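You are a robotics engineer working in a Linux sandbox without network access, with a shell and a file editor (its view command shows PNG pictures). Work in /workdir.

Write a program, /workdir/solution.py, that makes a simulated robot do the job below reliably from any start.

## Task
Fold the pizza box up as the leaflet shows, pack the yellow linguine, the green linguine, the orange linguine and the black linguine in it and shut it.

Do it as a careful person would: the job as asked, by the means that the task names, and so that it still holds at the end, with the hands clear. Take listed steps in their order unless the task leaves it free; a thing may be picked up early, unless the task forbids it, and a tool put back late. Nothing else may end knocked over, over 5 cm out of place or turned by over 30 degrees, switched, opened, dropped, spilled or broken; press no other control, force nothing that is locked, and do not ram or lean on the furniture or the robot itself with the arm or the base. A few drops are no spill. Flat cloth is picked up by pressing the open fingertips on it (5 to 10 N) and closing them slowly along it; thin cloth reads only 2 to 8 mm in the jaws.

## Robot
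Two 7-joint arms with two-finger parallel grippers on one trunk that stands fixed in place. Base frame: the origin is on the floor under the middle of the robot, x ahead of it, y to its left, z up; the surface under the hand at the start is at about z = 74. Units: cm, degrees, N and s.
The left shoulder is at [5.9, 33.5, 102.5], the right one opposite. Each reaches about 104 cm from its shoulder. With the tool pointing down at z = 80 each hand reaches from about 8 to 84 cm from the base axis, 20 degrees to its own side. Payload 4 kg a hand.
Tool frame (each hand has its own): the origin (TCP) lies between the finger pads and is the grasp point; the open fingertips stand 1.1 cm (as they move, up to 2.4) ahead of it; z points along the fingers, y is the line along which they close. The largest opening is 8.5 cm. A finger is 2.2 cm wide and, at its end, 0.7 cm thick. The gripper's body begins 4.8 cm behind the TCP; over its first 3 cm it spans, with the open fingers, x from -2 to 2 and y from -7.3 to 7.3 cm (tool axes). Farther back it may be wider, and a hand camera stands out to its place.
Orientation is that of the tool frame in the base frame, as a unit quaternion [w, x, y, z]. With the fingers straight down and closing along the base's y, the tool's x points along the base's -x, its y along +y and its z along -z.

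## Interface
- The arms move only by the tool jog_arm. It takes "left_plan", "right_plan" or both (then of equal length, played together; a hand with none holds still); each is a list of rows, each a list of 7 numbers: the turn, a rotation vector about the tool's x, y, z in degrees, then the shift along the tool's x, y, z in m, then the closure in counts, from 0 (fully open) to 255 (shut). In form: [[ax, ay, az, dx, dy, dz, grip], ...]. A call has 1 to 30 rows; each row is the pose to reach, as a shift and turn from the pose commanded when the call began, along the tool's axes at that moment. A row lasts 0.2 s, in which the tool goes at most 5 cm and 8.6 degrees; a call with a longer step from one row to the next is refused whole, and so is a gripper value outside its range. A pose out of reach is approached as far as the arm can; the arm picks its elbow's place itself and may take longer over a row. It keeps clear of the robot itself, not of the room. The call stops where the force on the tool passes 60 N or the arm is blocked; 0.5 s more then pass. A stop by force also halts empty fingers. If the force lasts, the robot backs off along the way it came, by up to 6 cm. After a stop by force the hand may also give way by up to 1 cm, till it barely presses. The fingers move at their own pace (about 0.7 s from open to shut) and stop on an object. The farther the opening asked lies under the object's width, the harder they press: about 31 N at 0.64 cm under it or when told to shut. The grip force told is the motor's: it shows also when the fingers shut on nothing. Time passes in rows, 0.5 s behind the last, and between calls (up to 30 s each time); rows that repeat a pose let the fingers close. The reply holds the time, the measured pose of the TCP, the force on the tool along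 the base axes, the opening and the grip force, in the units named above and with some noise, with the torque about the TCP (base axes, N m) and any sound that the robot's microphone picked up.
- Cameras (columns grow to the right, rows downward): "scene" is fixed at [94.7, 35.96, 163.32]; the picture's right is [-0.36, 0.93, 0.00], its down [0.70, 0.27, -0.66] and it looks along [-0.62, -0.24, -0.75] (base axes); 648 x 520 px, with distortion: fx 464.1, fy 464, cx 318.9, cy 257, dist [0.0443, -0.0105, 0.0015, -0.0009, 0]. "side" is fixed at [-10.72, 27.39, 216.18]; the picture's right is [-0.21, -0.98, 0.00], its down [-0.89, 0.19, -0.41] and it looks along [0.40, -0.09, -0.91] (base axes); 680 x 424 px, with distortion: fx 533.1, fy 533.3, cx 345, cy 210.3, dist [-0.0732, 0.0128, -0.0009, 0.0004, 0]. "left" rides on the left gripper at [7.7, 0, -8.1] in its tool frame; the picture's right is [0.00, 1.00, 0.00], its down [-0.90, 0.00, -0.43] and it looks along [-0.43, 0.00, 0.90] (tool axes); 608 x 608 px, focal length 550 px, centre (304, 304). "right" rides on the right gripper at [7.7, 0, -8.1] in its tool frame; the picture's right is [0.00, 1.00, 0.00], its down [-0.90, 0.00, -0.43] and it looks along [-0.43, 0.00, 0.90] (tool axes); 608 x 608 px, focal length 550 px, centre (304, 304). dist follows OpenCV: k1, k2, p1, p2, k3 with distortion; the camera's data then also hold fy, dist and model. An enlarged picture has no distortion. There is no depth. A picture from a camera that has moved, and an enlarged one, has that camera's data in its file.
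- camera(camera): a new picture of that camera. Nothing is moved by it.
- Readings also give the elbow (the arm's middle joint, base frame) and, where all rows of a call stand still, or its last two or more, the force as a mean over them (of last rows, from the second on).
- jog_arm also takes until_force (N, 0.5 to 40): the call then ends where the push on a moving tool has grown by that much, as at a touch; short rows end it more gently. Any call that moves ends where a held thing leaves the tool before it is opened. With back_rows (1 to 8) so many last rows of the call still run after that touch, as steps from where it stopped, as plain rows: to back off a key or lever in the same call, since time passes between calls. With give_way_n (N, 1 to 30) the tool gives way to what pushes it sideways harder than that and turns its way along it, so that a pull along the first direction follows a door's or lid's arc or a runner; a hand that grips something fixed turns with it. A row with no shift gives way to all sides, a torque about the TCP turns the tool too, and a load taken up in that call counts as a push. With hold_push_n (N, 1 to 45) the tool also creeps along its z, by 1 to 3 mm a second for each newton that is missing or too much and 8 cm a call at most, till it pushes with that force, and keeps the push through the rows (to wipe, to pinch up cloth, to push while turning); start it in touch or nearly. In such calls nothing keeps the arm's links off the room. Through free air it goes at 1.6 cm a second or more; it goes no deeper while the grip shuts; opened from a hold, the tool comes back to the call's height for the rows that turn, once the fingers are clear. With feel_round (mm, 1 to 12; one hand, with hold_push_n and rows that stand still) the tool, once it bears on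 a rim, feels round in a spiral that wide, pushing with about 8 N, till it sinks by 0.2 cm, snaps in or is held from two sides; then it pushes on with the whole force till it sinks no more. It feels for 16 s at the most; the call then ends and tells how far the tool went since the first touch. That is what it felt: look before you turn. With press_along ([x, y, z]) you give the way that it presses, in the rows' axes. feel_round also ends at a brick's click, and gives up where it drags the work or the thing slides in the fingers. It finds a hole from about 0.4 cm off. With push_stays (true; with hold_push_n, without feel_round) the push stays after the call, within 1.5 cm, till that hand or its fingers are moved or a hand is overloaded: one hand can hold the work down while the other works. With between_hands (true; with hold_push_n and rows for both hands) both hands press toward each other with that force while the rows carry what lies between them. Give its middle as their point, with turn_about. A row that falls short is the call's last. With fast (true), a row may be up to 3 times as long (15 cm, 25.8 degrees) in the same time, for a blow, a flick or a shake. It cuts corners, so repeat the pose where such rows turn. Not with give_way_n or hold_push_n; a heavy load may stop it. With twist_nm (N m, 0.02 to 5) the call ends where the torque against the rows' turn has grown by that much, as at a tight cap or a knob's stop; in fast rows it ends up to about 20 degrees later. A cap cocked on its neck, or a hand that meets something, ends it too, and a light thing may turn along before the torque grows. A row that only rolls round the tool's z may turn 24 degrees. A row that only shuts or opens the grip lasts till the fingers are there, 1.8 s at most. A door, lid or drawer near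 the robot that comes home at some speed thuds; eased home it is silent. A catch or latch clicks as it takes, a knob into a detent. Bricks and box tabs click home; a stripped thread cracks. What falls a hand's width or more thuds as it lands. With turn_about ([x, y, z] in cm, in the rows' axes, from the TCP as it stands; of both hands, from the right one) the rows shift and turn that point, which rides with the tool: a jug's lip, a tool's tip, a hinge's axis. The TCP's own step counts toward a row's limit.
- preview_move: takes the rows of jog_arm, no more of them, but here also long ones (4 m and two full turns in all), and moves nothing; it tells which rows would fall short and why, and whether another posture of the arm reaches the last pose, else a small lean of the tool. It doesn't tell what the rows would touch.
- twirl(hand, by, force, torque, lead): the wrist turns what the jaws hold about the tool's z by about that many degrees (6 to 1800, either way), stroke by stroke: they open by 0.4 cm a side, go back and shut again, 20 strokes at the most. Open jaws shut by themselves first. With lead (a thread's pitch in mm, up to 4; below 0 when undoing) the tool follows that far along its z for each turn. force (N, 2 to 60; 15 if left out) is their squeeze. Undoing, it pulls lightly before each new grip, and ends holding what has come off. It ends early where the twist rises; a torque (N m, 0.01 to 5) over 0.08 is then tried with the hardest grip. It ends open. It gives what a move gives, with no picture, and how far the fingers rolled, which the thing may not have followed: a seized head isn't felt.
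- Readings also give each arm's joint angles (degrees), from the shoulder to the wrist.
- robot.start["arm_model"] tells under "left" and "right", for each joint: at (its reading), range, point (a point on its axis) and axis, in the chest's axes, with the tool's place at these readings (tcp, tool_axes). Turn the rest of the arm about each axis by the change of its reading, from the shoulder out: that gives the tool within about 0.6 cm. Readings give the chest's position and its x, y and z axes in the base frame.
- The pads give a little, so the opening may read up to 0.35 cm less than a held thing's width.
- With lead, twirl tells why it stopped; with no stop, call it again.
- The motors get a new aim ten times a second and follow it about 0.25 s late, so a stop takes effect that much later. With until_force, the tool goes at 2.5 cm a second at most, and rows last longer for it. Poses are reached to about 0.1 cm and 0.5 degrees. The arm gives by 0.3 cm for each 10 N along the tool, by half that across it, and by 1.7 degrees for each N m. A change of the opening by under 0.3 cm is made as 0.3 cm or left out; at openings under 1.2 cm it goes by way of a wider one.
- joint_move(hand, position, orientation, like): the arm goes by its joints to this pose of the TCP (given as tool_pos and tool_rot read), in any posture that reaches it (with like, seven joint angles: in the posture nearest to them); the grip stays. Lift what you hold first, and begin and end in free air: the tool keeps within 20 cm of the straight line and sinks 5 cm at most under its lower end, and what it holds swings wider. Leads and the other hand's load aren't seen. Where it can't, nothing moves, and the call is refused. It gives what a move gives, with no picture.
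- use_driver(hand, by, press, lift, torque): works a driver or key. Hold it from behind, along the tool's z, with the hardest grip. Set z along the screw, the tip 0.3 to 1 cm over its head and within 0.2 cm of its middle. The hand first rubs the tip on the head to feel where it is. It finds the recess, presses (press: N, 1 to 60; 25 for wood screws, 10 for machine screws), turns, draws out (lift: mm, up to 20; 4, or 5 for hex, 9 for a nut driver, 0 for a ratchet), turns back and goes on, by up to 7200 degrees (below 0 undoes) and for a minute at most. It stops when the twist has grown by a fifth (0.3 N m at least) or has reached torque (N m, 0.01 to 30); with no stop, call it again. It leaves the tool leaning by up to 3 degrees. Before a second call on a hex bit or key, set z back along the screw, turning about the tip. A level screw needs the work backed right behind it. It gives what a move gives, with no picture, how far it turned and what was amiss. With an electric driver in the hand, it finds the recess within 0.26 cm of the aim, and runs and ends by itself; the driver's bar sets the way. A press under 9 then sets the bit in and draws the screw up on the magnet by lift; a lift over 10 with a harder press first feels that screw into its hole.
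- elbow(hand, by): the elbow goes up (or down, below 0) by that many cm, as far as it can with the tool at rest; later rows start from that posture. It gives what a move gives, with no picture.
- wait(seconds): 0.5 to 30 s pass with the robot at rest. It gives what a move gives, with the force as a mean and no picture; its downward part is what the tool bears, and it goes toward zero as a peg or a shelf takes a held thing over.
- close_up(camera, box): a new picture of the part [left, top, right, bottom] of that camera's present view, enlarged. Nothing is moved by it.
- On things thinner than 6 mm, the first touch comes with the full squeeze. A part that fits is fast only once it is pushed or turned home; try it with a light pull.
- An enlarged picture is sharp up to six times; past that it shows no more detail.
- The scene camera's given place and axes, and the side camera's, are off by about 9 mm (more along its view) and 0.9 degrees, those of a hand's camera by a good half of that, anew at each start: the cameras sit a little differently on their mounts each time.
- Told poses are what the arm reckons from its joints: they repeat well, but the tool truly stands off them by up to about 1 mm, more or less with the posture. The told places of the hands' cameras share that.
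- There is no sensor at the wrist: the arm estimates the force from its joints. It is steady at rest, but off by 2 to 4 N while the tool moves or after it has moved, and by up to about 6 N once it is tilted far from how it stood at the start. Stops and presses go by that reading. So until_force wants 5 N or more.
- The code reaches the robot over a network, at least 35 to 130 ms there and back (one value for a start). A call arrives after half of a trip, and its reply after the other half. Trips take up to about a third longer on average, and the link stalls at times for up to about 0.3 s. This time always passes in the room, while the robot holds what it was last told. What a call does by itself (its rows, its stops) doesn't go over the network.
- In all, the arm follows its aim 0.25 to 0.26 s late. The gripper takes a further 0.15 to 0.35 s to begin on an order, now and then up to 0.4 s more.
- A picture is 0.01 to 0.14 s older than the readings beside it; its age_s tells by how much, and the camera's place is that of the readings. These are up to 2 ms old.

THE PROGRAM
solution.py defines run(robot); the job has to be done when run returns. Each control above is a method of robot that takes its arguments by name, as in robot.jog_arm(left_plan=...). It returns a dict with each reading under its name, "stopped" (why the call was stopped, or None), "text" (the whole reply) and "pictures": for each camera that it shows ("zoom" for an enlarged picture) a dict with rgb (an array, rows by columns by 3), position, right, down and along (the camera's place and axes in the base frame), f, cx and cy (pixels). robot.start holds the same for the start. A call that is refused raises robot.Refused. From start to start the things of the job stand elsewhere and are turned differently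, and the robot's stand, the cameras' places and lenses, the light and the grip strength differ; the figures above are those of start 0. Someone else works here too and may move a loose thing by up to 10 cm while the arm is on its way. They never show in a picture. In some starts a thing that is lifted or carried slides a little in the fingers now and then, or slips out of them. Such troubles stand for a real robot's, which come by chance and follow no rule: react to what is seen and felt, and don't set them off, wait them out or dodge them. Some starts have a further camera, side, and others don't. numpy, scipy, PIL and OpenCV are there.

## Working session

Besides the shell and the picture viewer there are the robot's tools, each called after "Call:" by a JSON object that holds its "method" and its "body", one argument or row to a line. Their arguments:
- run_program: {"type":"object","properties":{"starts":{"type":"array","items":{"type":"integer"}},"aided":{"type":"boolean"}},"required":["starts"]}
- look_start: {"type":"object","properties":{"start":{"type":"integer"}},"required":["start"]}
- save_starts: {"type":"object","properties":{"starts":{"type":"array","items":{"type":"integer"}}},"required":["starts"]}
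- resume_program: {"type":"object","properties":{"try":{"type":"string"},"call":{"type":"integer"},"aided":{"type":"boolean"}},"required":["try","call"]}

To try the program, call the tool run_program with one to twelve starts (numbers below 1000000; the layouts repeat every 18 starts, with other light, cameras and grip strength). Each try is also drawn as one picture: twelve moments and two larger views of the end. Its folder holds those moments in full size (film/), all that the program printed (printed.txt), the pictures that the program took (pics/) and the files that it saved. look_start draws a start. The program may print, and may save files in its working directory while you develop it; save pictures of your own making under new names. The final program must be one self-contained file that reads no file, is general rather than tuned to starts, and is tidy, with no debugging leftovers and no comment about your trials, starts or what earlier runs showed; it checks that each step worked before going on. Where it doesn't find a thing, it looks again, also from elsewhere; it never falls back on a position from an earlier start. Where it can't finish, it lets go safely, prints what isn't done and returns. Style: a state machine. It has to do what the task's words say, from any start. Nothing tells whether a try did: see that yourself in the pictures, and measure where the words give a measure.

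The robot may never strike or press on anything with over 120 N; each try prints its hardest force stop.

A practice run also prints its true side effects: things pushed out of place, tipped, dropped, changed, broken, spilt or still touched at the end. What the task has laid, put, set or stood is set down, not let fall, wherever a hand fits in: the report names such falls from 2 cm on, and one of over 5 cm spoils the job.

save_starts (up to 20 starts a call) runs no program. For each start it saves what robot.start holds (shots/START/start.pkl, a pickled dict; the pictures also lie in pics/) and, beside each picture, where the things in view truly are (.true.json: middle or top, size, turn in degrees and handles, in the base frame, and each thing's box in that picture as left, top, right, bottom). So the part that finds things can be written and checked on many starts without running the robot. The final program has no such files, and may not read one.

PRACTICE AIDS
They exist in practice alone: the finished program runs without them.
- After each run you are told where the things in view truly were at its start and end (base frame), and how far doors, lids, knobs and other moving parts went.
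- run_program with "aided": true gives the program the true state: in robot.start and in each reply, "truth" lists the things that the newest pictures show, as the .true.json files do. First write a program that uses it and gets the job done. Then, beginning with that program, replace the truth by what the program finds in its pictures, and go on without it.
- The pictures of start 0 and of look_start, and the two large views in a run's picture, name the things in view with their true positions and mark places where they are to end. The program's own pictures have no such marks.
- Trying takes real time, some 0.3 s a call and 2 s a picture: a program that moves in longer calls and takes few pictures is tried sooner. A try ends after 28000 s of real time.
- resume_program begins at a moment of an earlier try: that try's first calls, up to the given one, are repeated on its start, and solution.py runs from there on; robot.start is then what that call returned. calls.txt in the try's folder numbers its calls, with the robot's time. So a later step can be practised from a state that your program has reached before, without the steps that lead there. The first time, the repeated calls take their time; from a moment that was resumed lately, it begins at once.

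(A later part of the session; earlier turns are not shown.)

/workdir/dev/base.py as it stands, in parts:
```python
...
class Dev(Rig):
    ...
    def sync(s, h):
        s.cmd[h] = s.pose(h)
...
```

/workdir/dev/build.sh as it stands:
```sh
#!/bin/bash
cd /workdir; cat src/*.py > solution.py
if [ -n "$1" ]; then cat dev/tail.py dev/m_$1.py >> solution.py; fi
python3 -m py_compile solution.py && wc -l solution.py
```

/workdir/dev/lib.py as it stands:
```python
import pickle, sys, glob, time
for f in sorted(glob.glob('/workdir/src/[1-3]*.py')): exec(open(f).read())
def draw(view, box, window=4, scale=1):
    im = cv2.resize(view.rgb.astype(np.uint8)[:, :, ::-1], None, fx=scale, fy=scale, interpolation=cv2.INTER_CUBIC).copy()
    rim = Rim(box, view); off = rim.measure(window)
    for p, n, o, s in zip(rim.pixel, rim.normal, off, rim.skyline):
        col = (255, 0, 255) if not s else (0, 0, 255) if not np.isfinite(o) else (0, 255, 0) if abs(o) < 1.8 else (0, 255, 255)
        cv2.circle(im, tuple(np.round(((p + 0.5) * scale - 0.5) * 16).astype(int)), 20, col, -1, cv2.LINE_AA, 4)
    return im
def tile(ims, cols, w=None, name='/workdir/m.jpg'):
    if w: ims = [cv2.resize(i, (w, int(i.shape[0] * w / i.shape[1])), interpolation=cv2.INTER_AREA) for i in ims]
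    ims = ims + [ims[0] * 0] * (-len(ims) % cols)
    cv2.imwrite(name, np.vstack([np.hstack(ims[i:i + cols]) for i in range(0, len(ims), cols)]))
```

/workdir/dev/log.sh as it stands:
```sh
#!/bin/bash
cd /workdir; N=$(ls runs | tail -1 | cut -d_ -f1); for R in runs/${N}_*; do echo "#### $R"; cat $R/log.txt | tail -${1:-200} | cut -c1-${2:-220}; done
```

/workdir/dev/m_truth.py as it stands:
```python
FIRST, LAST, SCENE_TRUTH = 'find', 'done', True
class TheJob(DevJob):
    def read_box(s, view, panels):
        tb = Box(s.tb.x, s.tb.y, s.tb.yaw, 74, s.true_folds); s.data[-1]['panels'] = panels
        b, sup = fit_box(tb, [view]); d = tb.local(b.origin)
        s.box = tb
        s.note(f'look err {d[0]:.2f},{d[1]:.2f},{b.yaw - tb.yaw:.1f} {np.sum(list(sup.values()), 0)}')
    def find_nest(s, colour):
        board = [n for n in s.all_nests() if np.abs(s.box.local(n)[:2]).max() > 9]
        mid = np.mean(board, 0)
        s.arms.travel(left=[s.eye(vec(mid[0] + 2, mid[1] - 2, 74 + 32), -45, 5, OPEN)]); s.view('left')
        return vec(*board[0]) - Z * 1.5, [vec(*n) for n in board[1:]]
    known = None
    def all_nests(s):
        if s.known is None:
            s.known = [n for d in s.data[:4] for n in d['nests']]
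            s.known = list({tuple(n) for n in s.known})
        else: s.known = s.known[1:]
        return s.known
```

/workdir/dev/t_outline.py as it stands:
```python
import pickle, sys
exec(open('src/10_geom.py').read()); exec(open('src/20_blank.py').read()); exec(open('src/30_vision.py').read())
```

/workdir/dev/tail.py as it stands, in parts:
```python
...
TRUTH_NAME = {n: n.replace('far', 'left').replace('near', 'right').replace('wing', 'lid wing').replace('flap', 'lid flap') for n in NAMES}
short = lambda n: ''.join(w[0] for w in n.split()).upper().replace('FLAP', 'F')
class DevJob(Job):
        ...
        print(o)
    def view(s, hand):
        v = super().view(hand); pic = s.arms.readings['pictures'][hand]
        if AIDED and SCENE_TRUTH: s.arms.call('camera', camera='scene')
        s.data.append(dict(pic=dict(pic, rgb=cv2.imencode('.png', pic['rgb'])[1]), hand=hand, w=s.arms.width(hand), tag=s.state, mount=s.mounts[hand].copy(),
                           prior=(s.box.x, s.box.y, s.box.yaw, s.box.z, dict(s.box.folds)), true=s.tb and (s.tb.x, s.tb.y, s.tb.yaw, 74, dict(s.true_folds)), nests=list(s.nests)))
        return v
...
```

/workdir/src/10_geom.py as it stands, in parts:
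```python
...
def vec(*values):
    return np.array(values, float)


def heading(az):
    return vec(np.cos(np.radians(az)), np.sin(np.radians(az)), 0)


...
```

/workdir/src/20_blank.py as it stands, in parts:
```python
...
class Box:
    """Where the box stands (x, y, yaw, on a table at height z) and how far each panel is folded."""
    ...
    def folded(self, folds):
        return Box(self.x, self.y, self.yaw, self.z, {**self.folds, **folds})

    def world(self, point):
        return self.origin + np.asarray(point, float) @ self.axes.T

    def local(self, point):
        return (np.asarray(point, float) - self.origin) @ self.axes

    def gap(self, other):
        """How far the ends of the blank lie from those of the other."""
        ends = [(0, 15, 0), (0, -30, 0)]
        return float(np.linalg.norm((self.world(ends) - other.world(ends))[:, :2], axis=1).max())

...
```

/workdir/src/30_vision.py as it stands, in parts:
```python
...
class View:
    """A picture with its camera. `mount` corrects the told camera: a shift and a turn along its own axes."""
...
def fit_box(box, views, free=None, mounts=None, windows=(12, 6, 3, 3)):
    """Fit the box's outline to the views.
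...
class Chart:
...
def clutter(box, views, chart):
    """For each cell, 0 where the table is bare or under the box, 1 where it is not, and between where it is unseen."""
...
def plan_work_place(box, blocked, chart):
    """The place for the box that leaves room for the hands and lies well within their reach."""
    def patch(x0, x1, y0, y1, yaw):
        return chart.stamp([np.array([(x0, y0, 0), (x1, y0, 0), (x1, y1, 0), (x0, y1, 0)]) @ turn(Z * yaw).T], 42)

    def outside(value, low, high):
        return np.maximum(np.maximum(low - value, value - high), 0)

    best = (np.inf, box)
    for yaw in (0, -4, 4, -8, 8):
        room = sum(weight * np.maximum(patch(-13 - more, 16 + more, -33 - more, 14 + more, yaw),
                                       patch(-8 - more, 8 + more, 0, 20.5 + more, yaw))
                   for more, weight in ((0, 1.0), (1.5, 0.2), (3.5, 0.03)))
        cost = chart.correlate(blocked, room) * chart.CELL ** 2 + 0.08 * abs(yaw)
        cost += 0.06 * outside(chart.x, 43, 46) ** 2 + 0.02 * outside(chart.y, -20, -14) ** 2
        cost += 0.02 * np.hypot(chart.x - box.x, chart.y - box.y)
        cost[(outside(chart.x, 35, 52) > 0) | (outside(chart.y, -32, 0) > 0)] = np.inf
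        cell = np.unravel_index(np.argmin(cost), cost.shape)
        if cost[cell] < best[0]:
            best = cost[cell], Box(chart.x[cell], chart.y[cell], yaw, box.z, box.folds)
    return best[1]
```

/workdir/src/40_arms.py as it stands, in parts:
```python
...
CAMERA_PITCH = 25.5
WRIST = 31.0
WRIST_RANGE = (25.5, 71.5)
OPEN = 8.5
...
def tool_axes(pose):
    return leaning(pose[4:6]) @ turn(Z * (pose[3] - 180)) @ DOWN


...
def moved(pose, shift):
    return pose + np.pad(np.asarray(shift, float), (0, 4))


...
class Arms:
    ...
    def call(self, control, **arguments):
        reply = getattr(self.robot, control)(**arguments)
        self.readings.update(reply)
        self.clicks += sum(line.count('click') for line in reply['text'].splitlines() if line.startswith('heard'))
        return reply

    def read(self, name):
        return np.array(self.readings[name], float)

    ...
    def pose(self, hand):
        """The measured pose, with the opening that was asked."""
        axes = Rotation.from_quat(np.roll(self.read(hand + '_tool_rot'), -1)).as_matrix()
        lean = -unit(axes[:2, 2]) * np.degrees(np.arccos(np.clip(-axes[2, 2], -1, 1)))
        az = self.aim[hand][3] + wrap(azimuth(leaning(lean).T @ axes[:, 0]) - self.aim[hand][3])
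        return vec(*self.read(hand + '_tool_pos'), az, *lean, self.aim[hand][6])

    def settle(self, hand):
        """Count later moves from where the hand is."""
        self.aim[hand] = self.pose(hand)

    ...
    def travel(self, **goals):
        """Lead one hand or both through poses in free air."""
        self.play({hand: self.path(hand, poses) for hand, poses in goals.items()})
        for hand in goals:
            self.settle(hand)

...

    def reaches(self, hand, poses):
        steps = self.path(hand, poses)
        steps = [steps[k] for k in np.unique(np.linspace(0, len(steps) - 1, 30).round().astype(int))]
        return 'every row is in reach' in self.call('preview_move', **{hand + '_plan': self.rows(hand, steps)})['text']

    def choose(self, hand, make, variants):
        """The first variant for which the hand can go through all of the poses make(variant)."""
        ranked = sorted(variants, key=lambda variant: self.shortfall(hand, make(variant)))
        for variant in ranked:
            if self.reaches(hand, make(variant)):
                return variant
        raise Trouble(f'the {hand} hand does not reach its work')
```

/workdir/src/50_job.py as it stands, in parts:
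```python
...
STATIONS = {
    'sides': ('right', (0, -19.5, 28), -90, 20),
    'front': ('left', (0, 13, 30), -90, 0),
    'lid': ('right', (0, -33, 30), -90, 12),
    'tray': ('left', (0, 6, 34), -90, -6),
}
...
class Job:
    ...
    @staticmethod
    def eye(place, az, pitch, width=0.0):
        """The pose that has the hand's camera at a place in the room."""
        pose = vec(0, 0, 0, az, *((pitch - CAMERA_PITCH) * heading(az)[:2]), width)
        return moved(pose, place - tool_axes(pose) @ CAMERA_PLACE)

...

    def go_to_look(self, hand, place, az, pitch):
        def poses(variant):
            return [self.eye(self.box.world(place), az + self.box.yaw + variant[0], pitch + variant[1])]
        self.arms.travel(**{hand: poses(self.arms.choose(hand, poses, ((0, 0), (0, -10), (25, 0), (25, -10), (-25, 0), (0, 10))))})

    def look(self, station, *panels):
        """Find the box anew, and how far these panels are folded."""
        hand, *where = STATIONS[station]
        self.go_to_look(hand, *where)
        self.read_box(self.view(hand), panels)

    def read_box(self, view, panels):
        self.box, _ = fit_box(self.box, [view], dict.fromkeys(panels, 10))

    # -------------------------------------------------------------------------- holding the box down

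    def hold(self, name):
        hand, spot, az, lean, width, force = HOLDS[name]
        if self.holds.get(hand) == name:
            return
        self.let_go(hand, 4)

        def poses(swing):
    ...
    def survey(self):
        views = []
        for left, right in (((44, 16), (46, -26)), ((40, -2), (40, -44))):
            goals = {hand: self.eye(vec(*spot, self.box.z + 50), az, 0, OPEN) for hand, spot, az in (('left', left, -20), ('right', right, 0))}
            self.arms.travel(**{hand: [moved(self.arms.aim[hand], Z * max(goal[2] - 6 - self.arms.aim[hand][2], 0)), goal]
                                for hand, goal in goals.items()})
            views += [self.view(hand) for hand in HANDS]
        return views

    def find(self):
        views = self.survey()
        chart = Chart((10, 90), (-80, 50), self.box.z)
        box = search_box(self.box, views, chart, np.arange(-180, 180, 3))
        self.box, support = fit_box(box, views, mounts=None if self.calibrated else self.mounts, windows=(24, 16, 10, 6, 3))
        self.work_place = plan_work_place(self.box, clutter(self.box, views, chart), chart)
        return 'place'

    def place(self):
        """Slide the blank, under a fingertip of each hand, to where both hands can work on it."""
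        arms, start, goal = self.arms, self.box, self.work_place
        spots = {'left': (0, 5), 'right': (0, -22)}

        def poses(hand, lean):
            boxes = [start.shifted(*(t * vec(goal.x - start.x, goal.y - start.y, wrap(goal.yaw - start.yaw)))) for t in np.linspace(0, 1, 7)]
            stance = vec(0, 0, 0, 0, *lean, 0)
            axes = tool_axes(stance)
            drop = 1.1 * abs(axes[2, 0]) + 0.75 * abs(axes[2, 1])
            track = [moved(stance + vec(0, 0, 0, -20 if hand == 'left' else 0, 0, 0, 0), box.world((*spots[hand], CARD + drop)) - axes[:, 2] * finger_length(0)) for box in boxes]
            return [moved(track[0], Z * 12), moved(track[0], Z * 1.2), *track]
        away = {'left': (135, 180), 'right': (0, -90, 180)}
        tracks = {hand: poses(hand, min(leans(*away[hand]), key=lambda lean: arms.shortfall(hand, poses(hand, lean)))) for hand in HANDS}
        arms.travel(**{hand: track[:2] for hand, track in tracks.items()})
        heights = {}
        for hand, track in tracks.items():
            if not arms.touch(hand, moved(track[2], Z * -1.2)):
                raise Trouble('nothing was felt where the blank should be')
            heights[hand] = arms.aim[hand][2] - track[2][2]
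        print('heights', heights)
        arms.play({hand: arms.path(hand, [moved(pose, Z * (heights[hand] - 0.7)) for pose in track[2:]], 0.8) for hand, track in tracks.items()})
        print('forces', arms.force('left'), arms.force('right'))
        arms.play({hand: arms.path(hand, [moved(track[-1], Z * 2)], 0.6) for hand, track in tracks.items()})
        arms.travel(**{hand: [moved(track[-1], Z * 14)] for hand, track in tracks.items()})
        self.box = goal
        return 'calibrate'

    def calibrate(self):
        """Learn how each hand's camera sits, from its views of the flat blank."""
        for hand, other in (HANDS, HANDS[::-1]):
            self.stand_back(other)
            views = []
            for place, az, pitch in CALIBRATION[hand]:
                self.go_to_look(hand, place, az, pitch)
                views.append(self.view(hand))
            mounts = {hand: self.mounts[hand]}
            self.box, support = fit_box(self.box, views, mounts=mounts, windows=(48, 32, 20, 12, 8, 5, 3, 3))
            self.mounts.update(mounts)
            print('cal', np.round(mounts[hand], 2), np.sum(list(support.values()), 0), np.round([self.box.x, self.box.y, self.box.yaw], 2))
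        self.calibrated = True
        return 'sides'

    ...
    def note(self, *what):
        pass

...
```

```bash
cd /workdir; dev/log.sh | tail -n +6
```

```text
== lock #15 [ 44.8 -15.1   1. ] J [-107.  -66. -112.   78.  -62.   75.   -4.] [-12.  46.  -5. 117. -59.  38.  63.]
pinched #19 t=310 FS=87 NS=87 WT=43 |l [1.7,8.2,2.5] F[-2,3,15] w1.32 f12
  STOP stopped in row 13 (left hand): the held thing left the tool; the commanded pose is now the measured one
pressed #24 t=324 WT=60 IW=120 |l [1.8,8.5,2.0] F[2,0,-1] w0.92 f42 |r [-5.2,8.3,5.1] F[-6,-5,42] w0.0 f32
  TXT heard: click, click
jaw 1.3 #25 t=326 FS=89 NS=89 WT=92 IW=89 |l [1.7,8.6,2.0] F[0,0,1] w1.28 f0 |r [-5.2,8.4,4.8] F[-5,-4,41] w0.0 f32
look err -0.12,0.05,0.6 [66 38] #36 t=346 
== lid_edges #36 [ 44.8 -15.    0.9] J [-121.  -34. -125.  102.  -60.   67.  109.] [-20.  21.   0. 101.  -0.  58. -24.]
look err -0.31,-0.29,0.7 [169  65] #44 t=357 
cracked #48 t=366 NW=53 |r [-5.7,-23.6,3.0] F[-12,-4,7] w6.72 f9
look err -0.23,-0.25,0.5 [168  53] #53 t=369 NW=23
cracked #57 t=379 FW=61 |r [5.5,-23.7,3.2] F[11,-3,5] w6.64 f6
look err -0.22,-0.25,0.5 [165  50] #62 t=382 FW=28
look err -0.20,-0.27,0.4 [166  72] #72 t=394 
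cracked #76 t=405 F=71 |r [0.0,-26.9,3.5] F[-2,-9,14] w6.72 f9
look err -0.19,-0.31,0.3 [166  65] #81 t=410 F=33
bent #85 t=424 F=135 |r [0.1,-25.1,2.2] F[1,-3,-1] w4.41 f2
look err -0.25,-0.35,0.5 [118  50] #90 t=431 F=79
bent #94 t=443 FW=140 |r [3.4,-23.5,2.0] F[4,1,1] w4.41 f2
look err -0.00,-0.46,-0.0 [116  42] #99 t=448 FW=81
bent #103 t=461 NW=143 |r [-3.3,-23.6,1.9] F[-4,0,1] w4.43 f2
look err -0.21,-0.34,0.0 [113  50] #108 t=465 NW=83
== back_wall #108 [ 45.5 -16.    0.3] J [-118.  -69. -144.   72. -104.   54.  111.] [ 13.  20.  24. 106.   7.  54. -85.]
  STOP stopped in row 3 (left hand): the held thing left the tool; the commanded pose is now the measured one
look err -0.13,-0.37,0.0 [113  46] #119 t=479 
flap pinched #121 t=486  |r [0.1,-29.5,1.7] F[1,-2,0] w0.32 f36
lid up #123 t=494 L=10 F=75 |r [0.0,-17.8,19.0] F[2,3,-4] w0.27 f37
behind #127 t=504 F=78 |r [-0.0,-33.0,5.0] F[0,2,0] w0.0 f34
wall up #130 t=516 L=9 |r [0.1,-7.6,17.3] F[2,0,0] w0.0 f32
look err -0.15,0.05,0.7 [118  63] #137 t=523 FBE=85 BW=40
== pack #137 [ 45.5 -15.9   0. ] J [-116.  -38. -122.   93.  -68.   72.  102.] [-65.  70. -42.  85. -10.  73. 129.]
gripped #144 t=531  |l [12.4,38.1,1.4] F[-1,-1,1] w5.21 f11
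carried #145 t=535  |l [3.4,-3.3,6.3] F[-1,-1,0] w5.21 f11
low #146 t=537  |l [3.4,-3.4,0.7] F[-1,-1,1] w5.21 f11
look err -0.15,0.04,0.6 [118  60] #152 t=543 
gripped #159 t=552  |l [3.9,41.9,1.6] F[0,-1,3] w5.12 f8
carried #160 t=557  |l [-3.4,-3.3,6.7] F[-1,-1,1] w5.12 f8
low #161 t=559  |l [-3.4,-3.3,1.1] F[0,-2,1] w5.12 f8
look err -0.17,0.11,0.8 [120  60] #167 t=565 
gripped #174 t=573  |l [8.8,30.3,1.5] F[0,-1,1] w5.12 f9
carried #175 t=576  |l [3.3,3.3,6.5] F[-1,-2,0] w5.08 f9
low #176 t=578  |l [3.4,3.3,0.8] F[-1,0,1] w5.12 f10
look err -0.17,0.23,0.9 [119  53] #182 t=584 
gripped #189 t=592  |l [0.5,34.1,1.5] F[-1,0,3] w5.12 f10
carried #190 t=596  |l [-3.4,3.3,6.6] F[0,-1,0] w5.12 f9
low #191 t=598  |l [-3.4,3.3,1.0] F[0,-1,0] w5.12 f9
look err -0.15,0.15,0.9 [119  58] #197 t=603 
== shut #197 [ 45.5 -15.9   0. ] J [-122.  -34. -134.   93.  -61.   65.   99.] [-65.  70. -42.  85. -10.  73. 129.]
142 #202 t=619 L=51 FW=86 NW=86 |r [-0.0,1.5,12.7] F[1,-1,1] w0.0 f32
166 #205 t=625 L=74 |r [0.0,3.9,8.2] F[0,1,0] w0.0 f32
tucked #206 t=628 F=105 |l [0.1,7.9,6.0] F[0,4,-1] w0.0 f32
171 #207 t=630 L=79 F=109 |r [0.0,4.0,7.4] F[0,-3,4] w0.0 f32
183 #210 t=640 L=92 F=88 |r [0.0,4.4,4.7] F[1,1,0] w0.0 f31
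look err -0.05,-0.00,0.4 [82 21] #216 t=648 
look err -0.02,-0.00,0.9 [82 16] #221 t=679 
end #221 t=679 FS=89 NS=89 FFE=90 NFE=90 FBE=84 NBE=85 FW=89 WT=90 IW=89 BW=40 L=92 FW=88 NW=88 F=88
```

```bash
cd /workdir
cat > dev/t_looks.py <<'E'
exec(open('/workdir/dev/lib.py').read())
def load(run):
    D = pickle.load(open(f'/workdir/runs/{run}/looks.pkl', 'rb'))
    for d in D: d['pic']['rgb'] = cv2.imdecode(d['pic']['rgb'], 1)
    return D
def mk(d): return View(d['pic'], d['hand'], d['mount'], d['w'])
if __name__ == '__main__':
    D = load(sys.argv[1]); idx = eval(sys.argv[2]) if len(sys.argv) > 2 else range(len(D)); ims = []
    for i in idx:
        d = D[i]; im = draw(mk(d), Box(*d['true'])) if len(sys.argv) > 4 else np.ascontiguousarray(d['pic']['rgb'][:, :, ::-1])
        cv2.putText(im, f"{i} {d['tag']} {d['hand'][0]}", (5, 25), 0, 0.9, (0, 255, 255), 2); ims.append(im)
    tile(ims, 4, int(sys.argv[3]) if len(sys.argv) > 3 else 390)
E
python3 dev/t_looks.py 048_start33 "[0,3,5,6,8,10,11,12,18,19,20,21]"
```

```text
Traceback (most recent call last):
  File "/workdir/dev/t_looks.py", line 10, in <module>
    d = D[i]; im = draw(mk(d), Box(*d['true'])) if len(sys.argv) > 4 else np.ascontiguousarray(d['pic']['rgb'][:, :, ::-1])
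        ~^^^
IndexError: list index out of range
```

View /workdir/m.jpg

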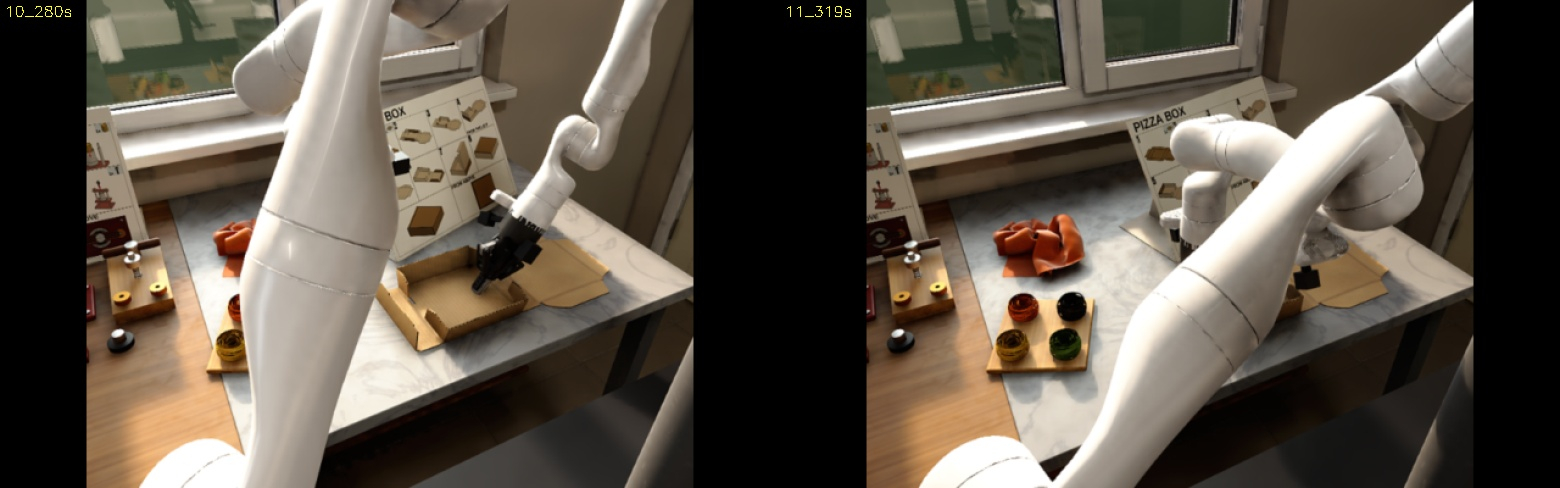

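```bash
cd /workdir; python3 - <<'E'
p='src/50_job.py'; s=open(p).read()
s=s.replace("""        self.work_place = plan_work_place(self.box, clutter(self.box, views, chart), chart)
        return 'place'
""","""        self.work_place = self.work_place or plan_work_place(self.box, clutter(self.box, views, chart), chart)
        return 'place' if self.box.gap(self.work_place) > 2.5 else 'calibrate'
""").replace("""        self.box = goal
        return 'calibrate'""","""        return 'find'""")
open(p,'w').write(s)
p='src/30_vision.py'; s=open(p).read()
s=s.replace("""        cost[(outside(chart.x, 35, 52) > 0) | (outside(chart.y, -32, 0) > 0)] = np.inf""","""        cost += 0.5 * outside(np.hypot(chart.x - 6, chart.y - 28.5), 0, 66) ** 2
        cost[(outside(chart.x, 35, 52) > 0) | (outside(chart.y, -32, 0) > 0)] = np.inf""")
open(p,'w').write(s)
E
dev/build.sh truth;  python3 dev/t_looks.py 048_start33 "[0,3,5,6,8,9,10,11,12,17,18,19]"
```

```text
1192 solution.py
```

View /workdir/m.jpg

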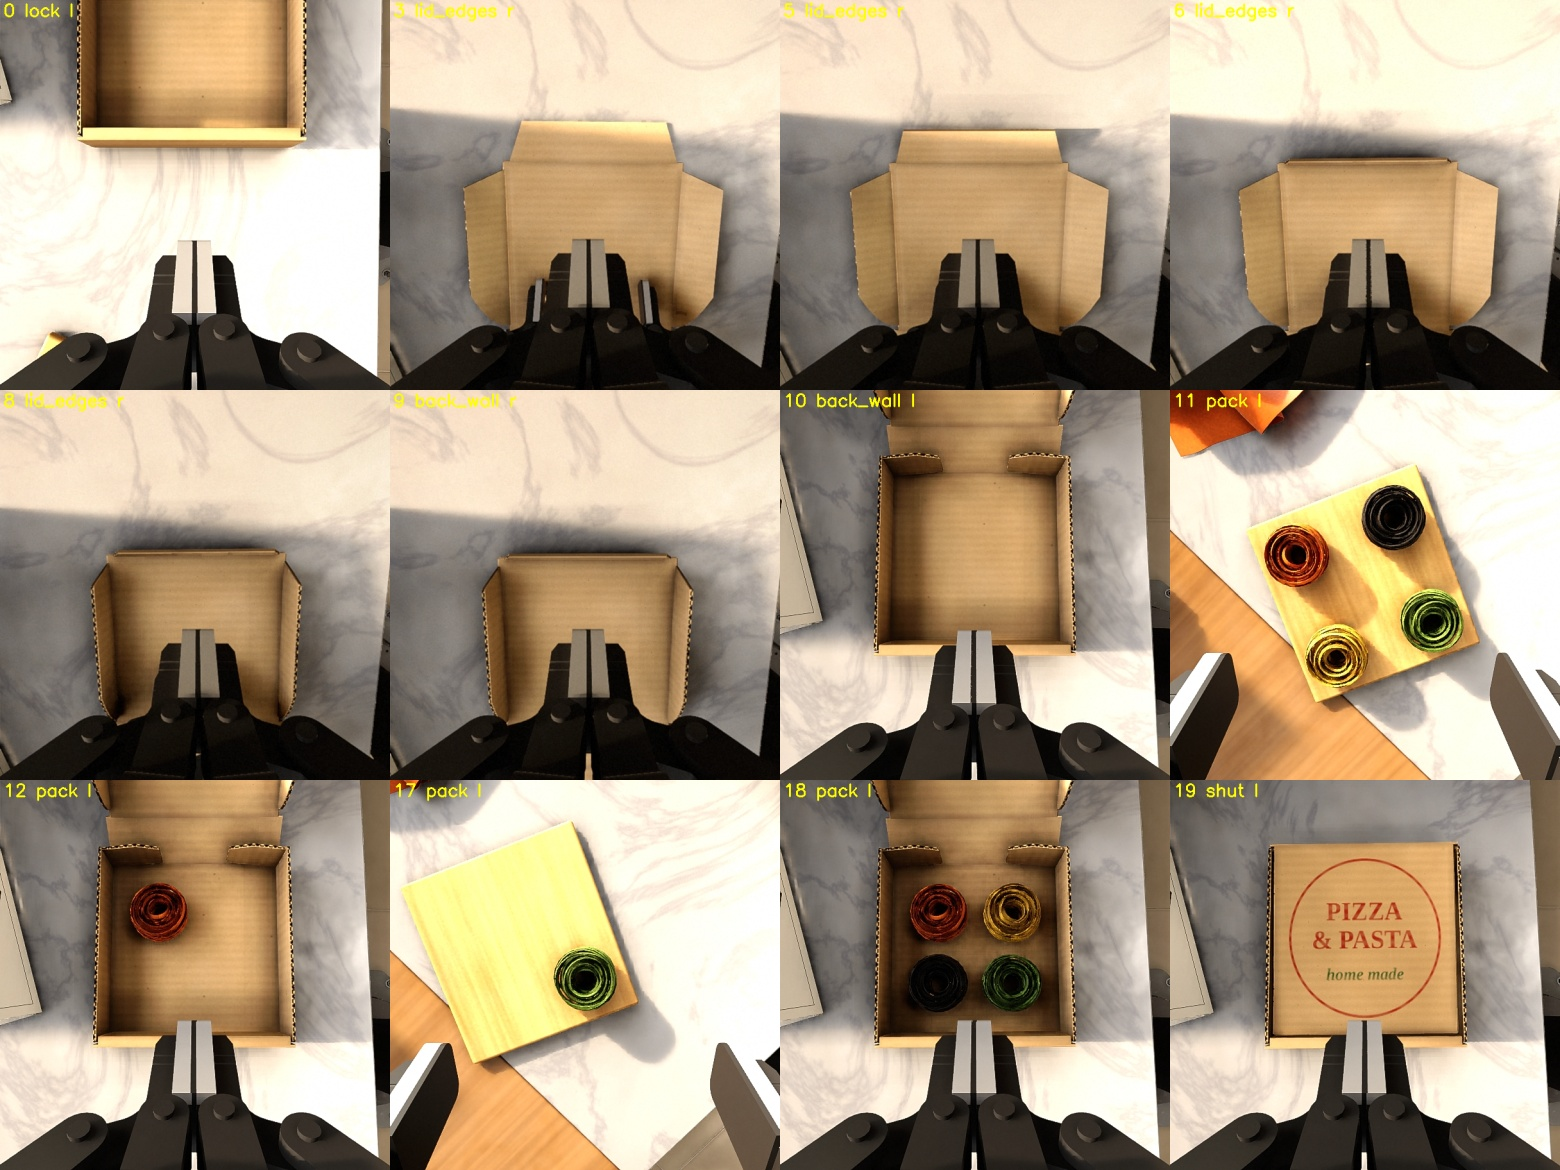

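```bash
cd /workdir; python3 - <<'E'
p='src/50_job.py'; s=open(p).read()
s=s.replace("""    'front': ('left', (0, 13, 30), -90, 0),
    'lid': ('right', (0, -33, 30), -90, 12),
    'tray': ('left', (0, 6, 34), -90, -6),""","""    'front': ('left', (0, 8, 30), -90, 0),
    'lid': ('right', (0, -31, 29), -90, 14),
    'tray': ('left', (0, 0, 35), -90, -3),""")
a=s.index("    def go_to_look"); b=s.index("    # -------------------------------------------------------------------------- holding")
s=s[:a]+'''    def go_to_look(self, hand, place, az, pitch):
        """Take a hand's camera to a place in the room, or as near to it as the arm reaches."""
        def poses(variant):
            return [self.arms.within_reach(hand, self.eye(place, az + variant[0], pitch + variant[1]))]
        self.arms.travel(**{hand: poses(self.arms.choose(hand, poses, ((0, 0), (0, -10), (25, 0), (25, -10), (-25, 0), (0, 10))))})

    def look(self, station, *panels):
        """Find the box anew, and how far these panels are folded."""
        hand, place, az, pitch = STATIONS[station]
        views = []
        for side in (1, -1) if self.box.local(self.arms.aim[hand][:3])[0] > 0 else (-1, 1):
            self.go_to_look(hand, self.box.world(place + X * 5 * side), az + self.box.yaw, pitch)
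            views.append(self.view(hand))
        self.read_box(views, panels)

    def read_box(self, views, panels):
        self.box, _ = fit_box(self.box, views, dict.fromkeys(panels, 10))

'''+s[b:]
s=s.replace("def eye(place, az, pitch, width=0.0):","def eye(place, az, pitch):").replace("*((pitch - CAMERA_PITCH) * heading(az)[:2]), width)","*((pitch - CAMERA_PITCH) * heading(az)[:2]), OPEN)").replace("az, 0, OPEN) for hand, spot","az, 0) for hand, spot")
s=s.replace("self.go_to_look(hand, place, az, pitch)\n                views","self.go_to_look(hand, self.box.world(place), az + self.box.yaw, pitch)\n                views")
open(p,'w').write(s)
p='src/40_arms.py'; s=open(p).read()
s=s.replace("""    def reaches(self""","""    def within_reach(self, hand, pose):
        \"\"\"The pose, shifted as little as needed for the arm to reach it.\"\"\"
        arm = pose[:3] - tool_axes(pose)[:, 2] * WRIST - self.shoulder[hand]
        span = np.linalg.norm(arm)
        return moved(pose, arm * (np.clip(span, WRIST_RANGE[0] + 1, WRIST_RANGE[1] - 1) / span - 1))

    def reaches(self""")
open(p,'w').write(s)
p='dev/tail.py'; s=open(p).read()
s=s.replace("        if AIDED and SCENE_TRUTH: s.arms.call('camera', camera='scene')\n","")
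s=s.replace("def view(s, hand):","""def sync(s, n):
        if not AIDED: return
        for cam in ('scene', 'side'):
            if cam in s.arms.robot.start['pictures'] or cam == 'scene': s.arms.call('camera', camera=cam); break
        for d in s.data[-n:]: d['true'] = (s.tb.x, s.tb.y, s.tb.yaw, 74, dict(s.true_folds))
    def view(s, hand):""")
s=s.replace("short = lambda n: ''.join(w[0] for w in n.split()).upper().replace('FLAP', 'F')","short = lambda n: ''.join(w[0] for w in n.split()).upper() + 'g' * ('wing' in n)")
open(p,'w').write(s)
open('dev/m_truth.py','w').write('''FIRST, LAST = 'find', 'done'
class TheJob(DevJob):
    def read_box(s, views, panels):
        s.sync(len(views))
        tb = Box(s.tb.x, s.tb.y, s.tb.yaw, 74, s.true_folds); s.data[-1]['panels'] = panels; s.data[-1]['n'] = len(views)
        b, sup = fit_box(tb, views); d = tb.local(b.origin)
        s.box = tb
        if max(abs(d[0]), abs(d[1]), abs(b.yaw - tb.yaw) / 3) > 0.35: s.note(f'look err {d[0]:.2f},{d[1]:.2f},{b.yaw - tb.yaw:.1f} {np.sum(list(sup.values()), 0)}')
    def find_nest(s, colour):
        s.arms.call('camera', camera='scene')
        s.known = s.known or list({tuple(n) for d in s.data[:8] for n in d['nests']})
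        mid = np.mean(s.known, 0)
        s.go_to_look('left', vec(mid[0] + 2, mid[1] - 2, 74 + 38), -45, 0); s.view('left')
        board = [n for n in s.nests if np.abs(s.box.local(n)[:2]).max() > 9]
        s.go_to_look('left', vec(board[0][0] + 2, board[0][1] - 2, 74 + 26), -45, 8); s.view('left')
        return vec(*board[0]) - Z * 1.5, [vec(*n) for n in board[1:]]
    known = None
''')
E
dev/build.sh truth
```

```text
1204 solution.py
```

Call:
{"method": "run_program", "body": {
  "starts": [23,22,20,26],
  "aided": true
}}

```text
start 23: the program ran to its end; ended at 2553 s after 1190 calls; force stops 0; side effects: none; picture: runs/049_start23/film.png
truly, at the start (base frame, cm): pizza box middle [62.4, -21.8, 74.1], turned 157.0 degrees; linguine middle [59.4, 15.5, 76.5], turned -167.0 degrees; pizza box inside top [62.4, -22.0, 74.3], turned 157.0 degrees; linguine middle [51.0, 13.5, 76.5], turned -97.0 degrees; linguine middle [61.5, 6.5, 76.5], turned -27.0 degrees; linguine middle [53.1, 4.6, 76.5], turned 43.0 degrees; pizza box back wall middle [58.2, -31.8, 74.1], turned to -0.0 degrees (shut 90.0, open 0.0); pizza box right back ear middle [48.8, -27.8, 74.1], turned to 0.0 degrees (shut 90.0, open 0.0); pizza box lid middle [54.2, -41.3, 74.1], turned to 0.0 degrees (shut 90.0, open 0.0); pizza box right side middle [52.9, -17.8, 74.1], turned to 0.0 degrees (shut 90.0, open 0.0); pizza box right lid wing middle [45.5, -38.0, 74.1], turned to 0.0 degrees (shut 90.0, open 0.0); pizza box left back ear middle [67.7, -35.8, 74.1], turned to 0.0 degrees (shut 90.0, open 0.0); pasta nest board middle [56.2, 10.0, 74.5], turned 13.0 degrees; pizza box left side middle [71.9, -25.8, 74.1], turned to 0.0 degrees (shut 90.0, open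 0.0); pizza box left lid wing middle [62.7, -45.2, 74.1], turned to 0.0 degrees (shut 90.0, open 0.0); pizza box front wall middle [66.6, -11.9, 74.1], turned to -0.0 degrees (shut 90.0, open 0.0)
truly, at the end (base frame, cm): pizza box middle [52.8, -22.3, 74.2], turned 174.0 degrees; linguine middle [59.4, 15.5, 76.5], turned -167.0 degrees; pizza box inside top [52.8, -22.4, 74.3], turned 174.0 degrees; linguine middle [51.0, 13.5, 76.5], turned -97.0 degrees; linguine middle [61.5, 6.5, 76.5], turned -27.0 degrees; linguine middle [53.1, 4.6, 76.5], turned 43.0 degrees; pizza box front wall middle [54.0, -11.5, 74.2], turned to 0.0 degrees (shut 90.0, open 0.0); pizza box lid middle [50.5, -43.3, 74.1], turned to 0.0 degrees (shut 90.0, open 0.0); pizza box wall top middle [54.3, -9.0, 74.2], turned to -0.0 degrees (shut 90.0, open 0.0); pizza box right side middle [42.6, -21.1, 74.2], turned to 0.0 degrees (shut 90.0, open 0.0); pizza box right front ear middle [43.8, -10.2, 74.2], turned to 0.0 degrees (shut 90.0, open 0.0); pizza box inner wall middle [54.5, -6.6, 74.2], turned to -0.0 degrees (shut 90.0, open 0.0); pizza box lid flap middle [49.5, -53.0, 74.2], turned to 0.1 degrees (shut 90.0, open 0.0); pizza box left lid wing middle [59.8, -44.6, 74.2], turned to 0.1 degrees (shut 90.0, open 0.0); pizza box right lid wing middle [41.2, -42.5, 74.2], turned to 0.1 degrees (shut 90.0, open 0.0); pizza box back wall middle [51.6, -33.0, 74.2], turned to -0.0 degrees (shut 90.0, open 0.0)
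truly, parts that move: pizza box back wall turns from 90 (shut) to 0 (open) degrees: -0 at the start, -0 to -0 on the way, -0 at the end; pizza box right back ear turns from 90 (shut) to 0 (open) degrees: 0 at the start, 0 to 0.2 on the way, 0 at the end; pizza box lid turns from 90 (shut) to 0 (open) degrees: 0 at the start, 0 to 0 on the way, 0 at the end; pizza box right side turns from 90 (shut) to 0 (open) degrees: 0 at the start, 0 to 0 on the way, 0 at the end; pizza box right lid wing turns from 90 (shut) to 0 (open) degrees: 0 at the start, 0 to 0.2 on the way, 0.1 at the end; pizza box left back ear turns from 90 (shut) to 0 (open) degrees: 0 at the start, 0 to 0 on the way, 0 at the end; pizza box left side turns from 90 (shut) to 0 (open) degrees: 0 at the start, 0 to 0.1 on the way, 0 at the end; pizza box left lid wing turns from 90 (shut) to 0 (open) degrees: 0 at the start, 0 to 0.2 on the way, 0.1 at the end

start 22: the program ran to its end; ended at 406 s after 259 calls; force stops 0; side effects: pizza box front is still touched; pizza box inner is still touched; picture: runs/049_start22/film.png
truly, at the start (base frame, cm): pizza box middle [37.6, -21.1, 74.1], turned 163.0 degrees; linguine middle [46.2, 17.3, 76.5], turned -133.0 degrees; pizza box inside top [37.5, -21.3, 74.3], turned 163.0 degrees; linguine middle [40.4, 10.9, 76.5], turned -63.0 degrees; linguine middle [52.9, 11.1, 76.5], turned 7.0 degrees; linguine middle [47.1, 4.7, 76.5], turned 77.0 degrees; thumb nut middle [63.5, 25.0, 77.3], turned 90.0 degrees; pasta nest board middle [46.7, 11.0, 74.5], turned 47.0 degrees; thumb nut middle [63.5, 31.0, 77.3], turned 90.0 degrees; press spindle middle [70.5, 28.0, 78.2], turned 90.0 degrees; press piston middle [55.5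, 32.5, 75.4], turned 90.0 degrees; pizza box front wall middle [40.8, -10.8, 74.1], turned to -0.0 degrees (shut 90.0, open 0.0); pizza box left side middle [47.4, -24.2, 74.1], turned to 0.0 degrees (shut 90.0, open 0.0); pizza box left front ear middle [50.7, -13.6, 74.1], turned to -0.0 degrees (shut 90.0, open 0.0); pizza box wall top middle [41.5, -8.4, 74.1], turned to -0.0 degrees (shut 90.0, open 0.0); pizza box inner wall middle [42.2, -6.0, 74.1], turned to 0.0 degrees (shut 90.0, open 0.0)
truly, at the end (base frame, cm): pizza box middle [40.9, -25.3, 74.1], turned -178.0 degrees; linguine middle [46.2, 17.3, 76.5], turned -133.0 degrees; pizza box inside top [40.9, -25.5, 74.3], turned -178.0 degrees; linguine middle [40.4, 10.9, 76.5], turned -63.0 degrees; linguine middle [52.9, 11.1, 76.5], turned 7.0 degrees; linguine middle [47.1, 4.7, 76.5], turned 77.0 degrees; pizza box wall top middle [40.6, -17.0, 78.7], turned to 49.7 degrees (shut 90.0, open 0.0); pizza box inner wall middle [40.6, -17.5, 76.8], turned to 123.4 degrees (shut 90.0, open 0.0); pizza box front wall middle [40.6, -16.7, 76.3], turned to 90.6 degrees (shut 90.0, open 0.0); pizza box left front ear middle [46.1, -16.9, 76.4], turned to 89.9 degrees (shut 90.0, open 0.0); pizza box left side middle [49.1, -25.1, 76.3], turned to 87.8 degrees (shut 90.0, open 0.0); pizza box right front ear middle [30.2, -14.6, 74.2], turned to 0.3 degrees (shut 90.0, open 0.0); pizza box right side middle [30.6, -25.7, 74.2], turned to 0.7 degrees (shut 90.0, open 0.0); pizza box right back ear middle [30.9, -36.4, 74.2], turned to 1.0 degrees (shut 90.0, open 0.0); pizza box back wall middle [41.2, -36.2, 74.2], turned to 0.2 degrees (shut 90.0, open 0.0); pizza box left back ear middle [46.9, -33.9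, 76.4], turned to 80.9 degrees (shut 90.0, open 0.0)
truly, parts that move: pizza box front wall turns from 90 (shut) to 0 (open) degrees: -0 at the start, -0.2 to 93.3 on the way, 90.6 at the end; pizza box left side turns from 90 (shut) to 0 (open) degrees: 0 at the start, 0 to 135.6 on the way, 87.8 at the end; pizza box left front ear turns from 90 (shut) to 0 (open) degrees: -0 at the start, -2.5 to 143 on the way, 89.9 at the end; pizza box wall top turns from 90 (shut) to 0 (open) degrees: -0 at the start, -3 to 49.7 on the way, 49.7 at the end; pizza box inner wall turns from 90 (shut) to 0 (open) degrees: 0 at the start, 0 to 154.8 on the way, 123.4 at the end; pizza box left back ear turns from 90 (shut) to 0 (open) degrees: 0 at the start, -2.4 to 140 on the way, 80.9 at the end; pizza box back wall turns from 90 (shut) to 0 (open) degrees: -0 at the start, -0 to 0.4 on the way, 0.2 at the end; pizza box right side turns from 90 (shut) to 0 (open) degrees: 0 at the start, 0 to 0.9 on the way, 0.7 at the end

start 20: the program ran to its end; ended at 79 s after 38 calls; force stops 0; side effects: none; picture: runs/049_start20/film.png
truly, at the start (base frame, cm): pizza box middle [47.7, -26.6, 74.1], turned 152.0 degrees; linguine middle [45.0, 14.1, 76.5], turned -132.0 degrees; pizza box inside top [47.6, -26.8, 74.3], turned 152.0 degrees; linguine middle [39.3, 7.7, 76.5], turned -62.0 degrees; linguine middle [51.9, 8.0, 76.5], turned 8.0 degrees; linguine middle [46.2, 1.6, 76.5], turned 78.0 degrees; pasta nest board middle [45.6, 7.8, 74.5], turned 48.0 degrees; pizza box front wall middle [52.7, -17.0, 74.1], turned to -0.0 degrees (shut 90.0, open 0.0); pizza box right side middle [38.5, -21.8, 74.1], turned to 0.0 degrees (shut 90.0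, open 0.0); pizza box left side middle [56.8, -31.4, 74.1], turned to 0.0 degrees (shut 90.0, open 0.0); pizza box wall top middle [53.9, -14.8, 74.1], turned to -0.0 degrees (shut 90.0, open 0.0); pizza box back wall middle [42.6, -36.2, 74.1], turned to -0.0 degrees (shut 90.0, open 0.0); pizza box right front ear middle [43.7, -12.0, 74.1], turned to -0.0 degrees (shut 90.0, open 0.0); pizza box inner wall middle [55.0, -12.6, 74.1], turned to 0.0 degrees (shut 90.0, open 0.0); pizza box left front ear middle [61.9, -21.6, 74.1], turned to -0.0 degrees (shut 90.0, open 0.0); pizza box right back ear middle [33.5, -31.3, 74.1], turned to 0.0 degrees (shut 90.0, open 0.0)
truly, at the end (base frame, cm): pizza box middle [47.6, -25.3, 74.2], turned 174.0 degrees; linguine middle [45.0, 14.1, 76.5], turned -132.0 degrees; pizza box inside top [47.6, -25.5, 74.3], turned 174.0 degrees; linguine middle [39.3, 7.7, 76.5], turned -62.0 degrees; linguine middle [51.9, 8.0, 76.5], turned 8.0 degrees; linguine middle [46.2, 1.6, 76.5], turned 78.0 degrees; pizza box lid middle [45.4, -46.4, 74.1], turned to 0.0 degrees (shut 90.0, open 0.0); pizza box front wall middle [48.7, -14.6, 74.2], turned to 0.0 degrees (shut 90.0, open 0.0); pizza box right side middle [37.3, -24.3, 74.2], turned to 0.2 degrees (shut 90.0, open 0.0); pizza box wall top middle [49.0, -12.1, 74.2], turned to -0.0 degrees (shut 90.0, open 0.0); pizza box right front ear middle [38.5, -13.3, 74.2], turned to 0.0 degrees (shut 90.0, open 0.0); pizza box lid flap middle [44.4, -56.2, 74.2], turned to 0.3 degrees (shut 90.0, open 0.0); pizza box right lid wing middle [36.1, -45.7, 74.2], turned to 0.6 degrees (shut 90.0, open 0.0); pizza box left lid wing middle [54.7, -47.6, 74.2], turned to 0.3 degrees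 (shut 90.0, open 0.0); pizza box inner wall middle [49.2, -9.7, 74.2], turned to -0.0 degrees (shut 90.0, open 0.0); pizza box back wall middle [46.5, -36.1, 74.2], turned to -0.0 degrees (shut 90.0, open 0.0)
truly, parts that move: pizza box front wall turns from 90 (shut) to 0 (open) degrees: -0 at the start, -0 to 0.1 on the way, 0 at the end; pizza box right side turns from 90 (shut) to 0 (open) degrees: 0 at the start, 0 to 0.2 on the way, 0.2 at the end; pizza box left side turns from 90 (shut) to 0 (open) degrees: 0 at the start, 0 to 0.2 on the way, 0.2 at the end; pizza box wall top turns from 90 (shut) to 0 (open) degrees: -0 at the start, -0 to -0 on the way, -0 at the end; pizza box back wall turns from 90 (shut) to 0 (open) degrees: -0 at the start, -0 to -0 on the way, -0 at the end; pizza box right front ear turns from 90 (shut) to 0 (open) degrees: -0 at the start, -0 to -0 on the way, 0 at the end; pizza box inner wall turns from 90 (shut) to 0 (open) degrees: 0 at the start, 0 to 0 on the way, -0 at the end; pizza box left front ear turns from 90 (shut) to 0 (open) degrees: -0 at the start, -0 to -0 on the way, -0 at the end

start 26: the program ran to its end; ended at 739 s after 509 calls; force stops 1, the hardest at 63 N; side effects: pizza box lid is still touched; picture: runs/049_start26/film.png
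truly, at the start (base frame, cm): pizza box middle [51.5, -4.1, 74.1], turned -160.0 degrees; linguine middle [44.8, 21.7, 76.5], turned 12.0 degrees; pizza box inside top [51.6, -4.3, 74.3], turned -160.0 degrees; linguine middle [53.2, 23.4, 76.5], turned 82.0 degrees; linguine middle [42.9, 30.7, 76.5], turned 152.0 degrees; linguine middle [51.4, 32.4, 76.5], turned -138.0 degrees; pizza box right side middle [41.8, -7.6, 74.1], turned to 0.0 degrees (shut 90.0, open 0.0); pizza box right back ear middle [45.5, -17.7, 74.1], turned to 0.0 degrees (shut 90.0, open 0.0); pasta nest board middle [48.1, 27.1, 74.5], turned -168.0 degrees; pizza box right front ear middle [38.1, 2.8, 74.1], turned to -0.0 degrees (shut 90.0, open 0.0); pizza box back wall middle [55.2, -14.3, 74.1], turned to -0.0 degrees (shut 90.0, open 0.0); pizza box front wall middle [47.8, 6.1, 74.1], turned to -0.0 degrees (shut 90.0, open 0.0); pizza box wall top middle [47.0, 8.4, 74.1], turned to -0.0 degrees (shut 90.0, open 0.0); pizza box left side middle [61.2, -0.6, 74.1], turned to 0.0 degrees (shut 90.0, open 0.0); pizza box inner wall middle [46.2, 10.7, 74.1], turned to 0.0 degrees (shut 90.0, open 0.0); thumb nut middle [68.5, 35.0, 77.3], turned 90.0 degrees
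truly, at the end (base frame, cm): pizza box middle [47.6, -6.7, 74.1], turned -177.0 degrees; linguine middle [50.9, -10.0, 75.8], turned 12.0 degrees; pizza box inside top [47.6, -6.9, 74.3], turned -177.0 degrees; linguine middle [44.2, -10.7, 75.8], turned 83.0 degrees; linguine middle [50.9, -3.6, 75.8], turned 144.0 degrees; linguine middle [44.1, -3.7, 75.8], turned -138.0 degrees; pizza box lid middle [47.8, -9.6, 84.3], turned to 43.7 degrees (shut 90.0, open 0.0); pizza box lid flap middle [47.4, -2.4, 89.1], turned to 78.7 degrees (shut 90.0, open 0.0); pizza box wall top middle [47.2, 1.6, 78.6], turned to 72.9 degrees (shut 90.0, open 0.0); pizza box right lid wing middle [39.8, -8.6, 83.3], turned to 83.6 degrees (shut 90.0, open 0.0); pizza box back wall middle [48.1, -15.3, 76.3], turned to 90.9 degrees (shut 90.0, open 0.0); pizza box left lid wing middle [56.0, -7.9, 83.4], turned to 70.2 degrees (shut 90.0, open 0.0); pizza box inner wall middle [47.3, 1.3, 76.5], turned to 105.7 degrees (shut 90.0, open 0.0); pizza box front wall middle [47.2, 2.0, 76.3], turned to 89.6 degrees (shut 90.0, open 0.0); pizza box left back ear middle [53.8, -14.4, 76.4], turned to 96.9 degrees (shut 90.0, open 0.0); pizza box left front ear middle [52.8, 1.9, 76.4], turned to 90.0 degrees (shut 90.0, open 0.0)
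truly, parts that move: pizza box right side turns from 90 (shut) to 0 (open) degrees: 0 at the start, 0 to 0.3 on the way, 0.2 at the end; pizza box right back ear turns from 90 (shut) to 0 (open) degrees: 0 at the start, 0 to 0.4 on the way, 0.4 at the end; pizza box right front ear turns from 90 (shut) to 0 (open) degrees: -0 at the start, -0 to 3.2 on the way, 1.2 at the end; pizza box back wall turns from 90 (shut) to 0 (open) degrees: -0 at the start, -1.9 to 91.6 on the way, 90.9 at the end; pizza box front wall turns from 90 (shut) to 0 (open) degrees: -0 at the start, -0.2 to 90.7 on the way, 89.6 at the end; pizza box wall top turns from 90 (shut) to 0 (open) degrees: -0 at the start, -0.4 to 95.1 on the way, 72.9 at the end; pizza box left side turns from 90 (shut) to 0 (open) degrees: 0 at the start, 0 to 134.8 on the way, 87.9 at the end; pizza box inner wall turns from 90 (shut) to 0 (open) degrees: 0 at the start, 0 to 154.8 on the way, 105.7 at the end
```

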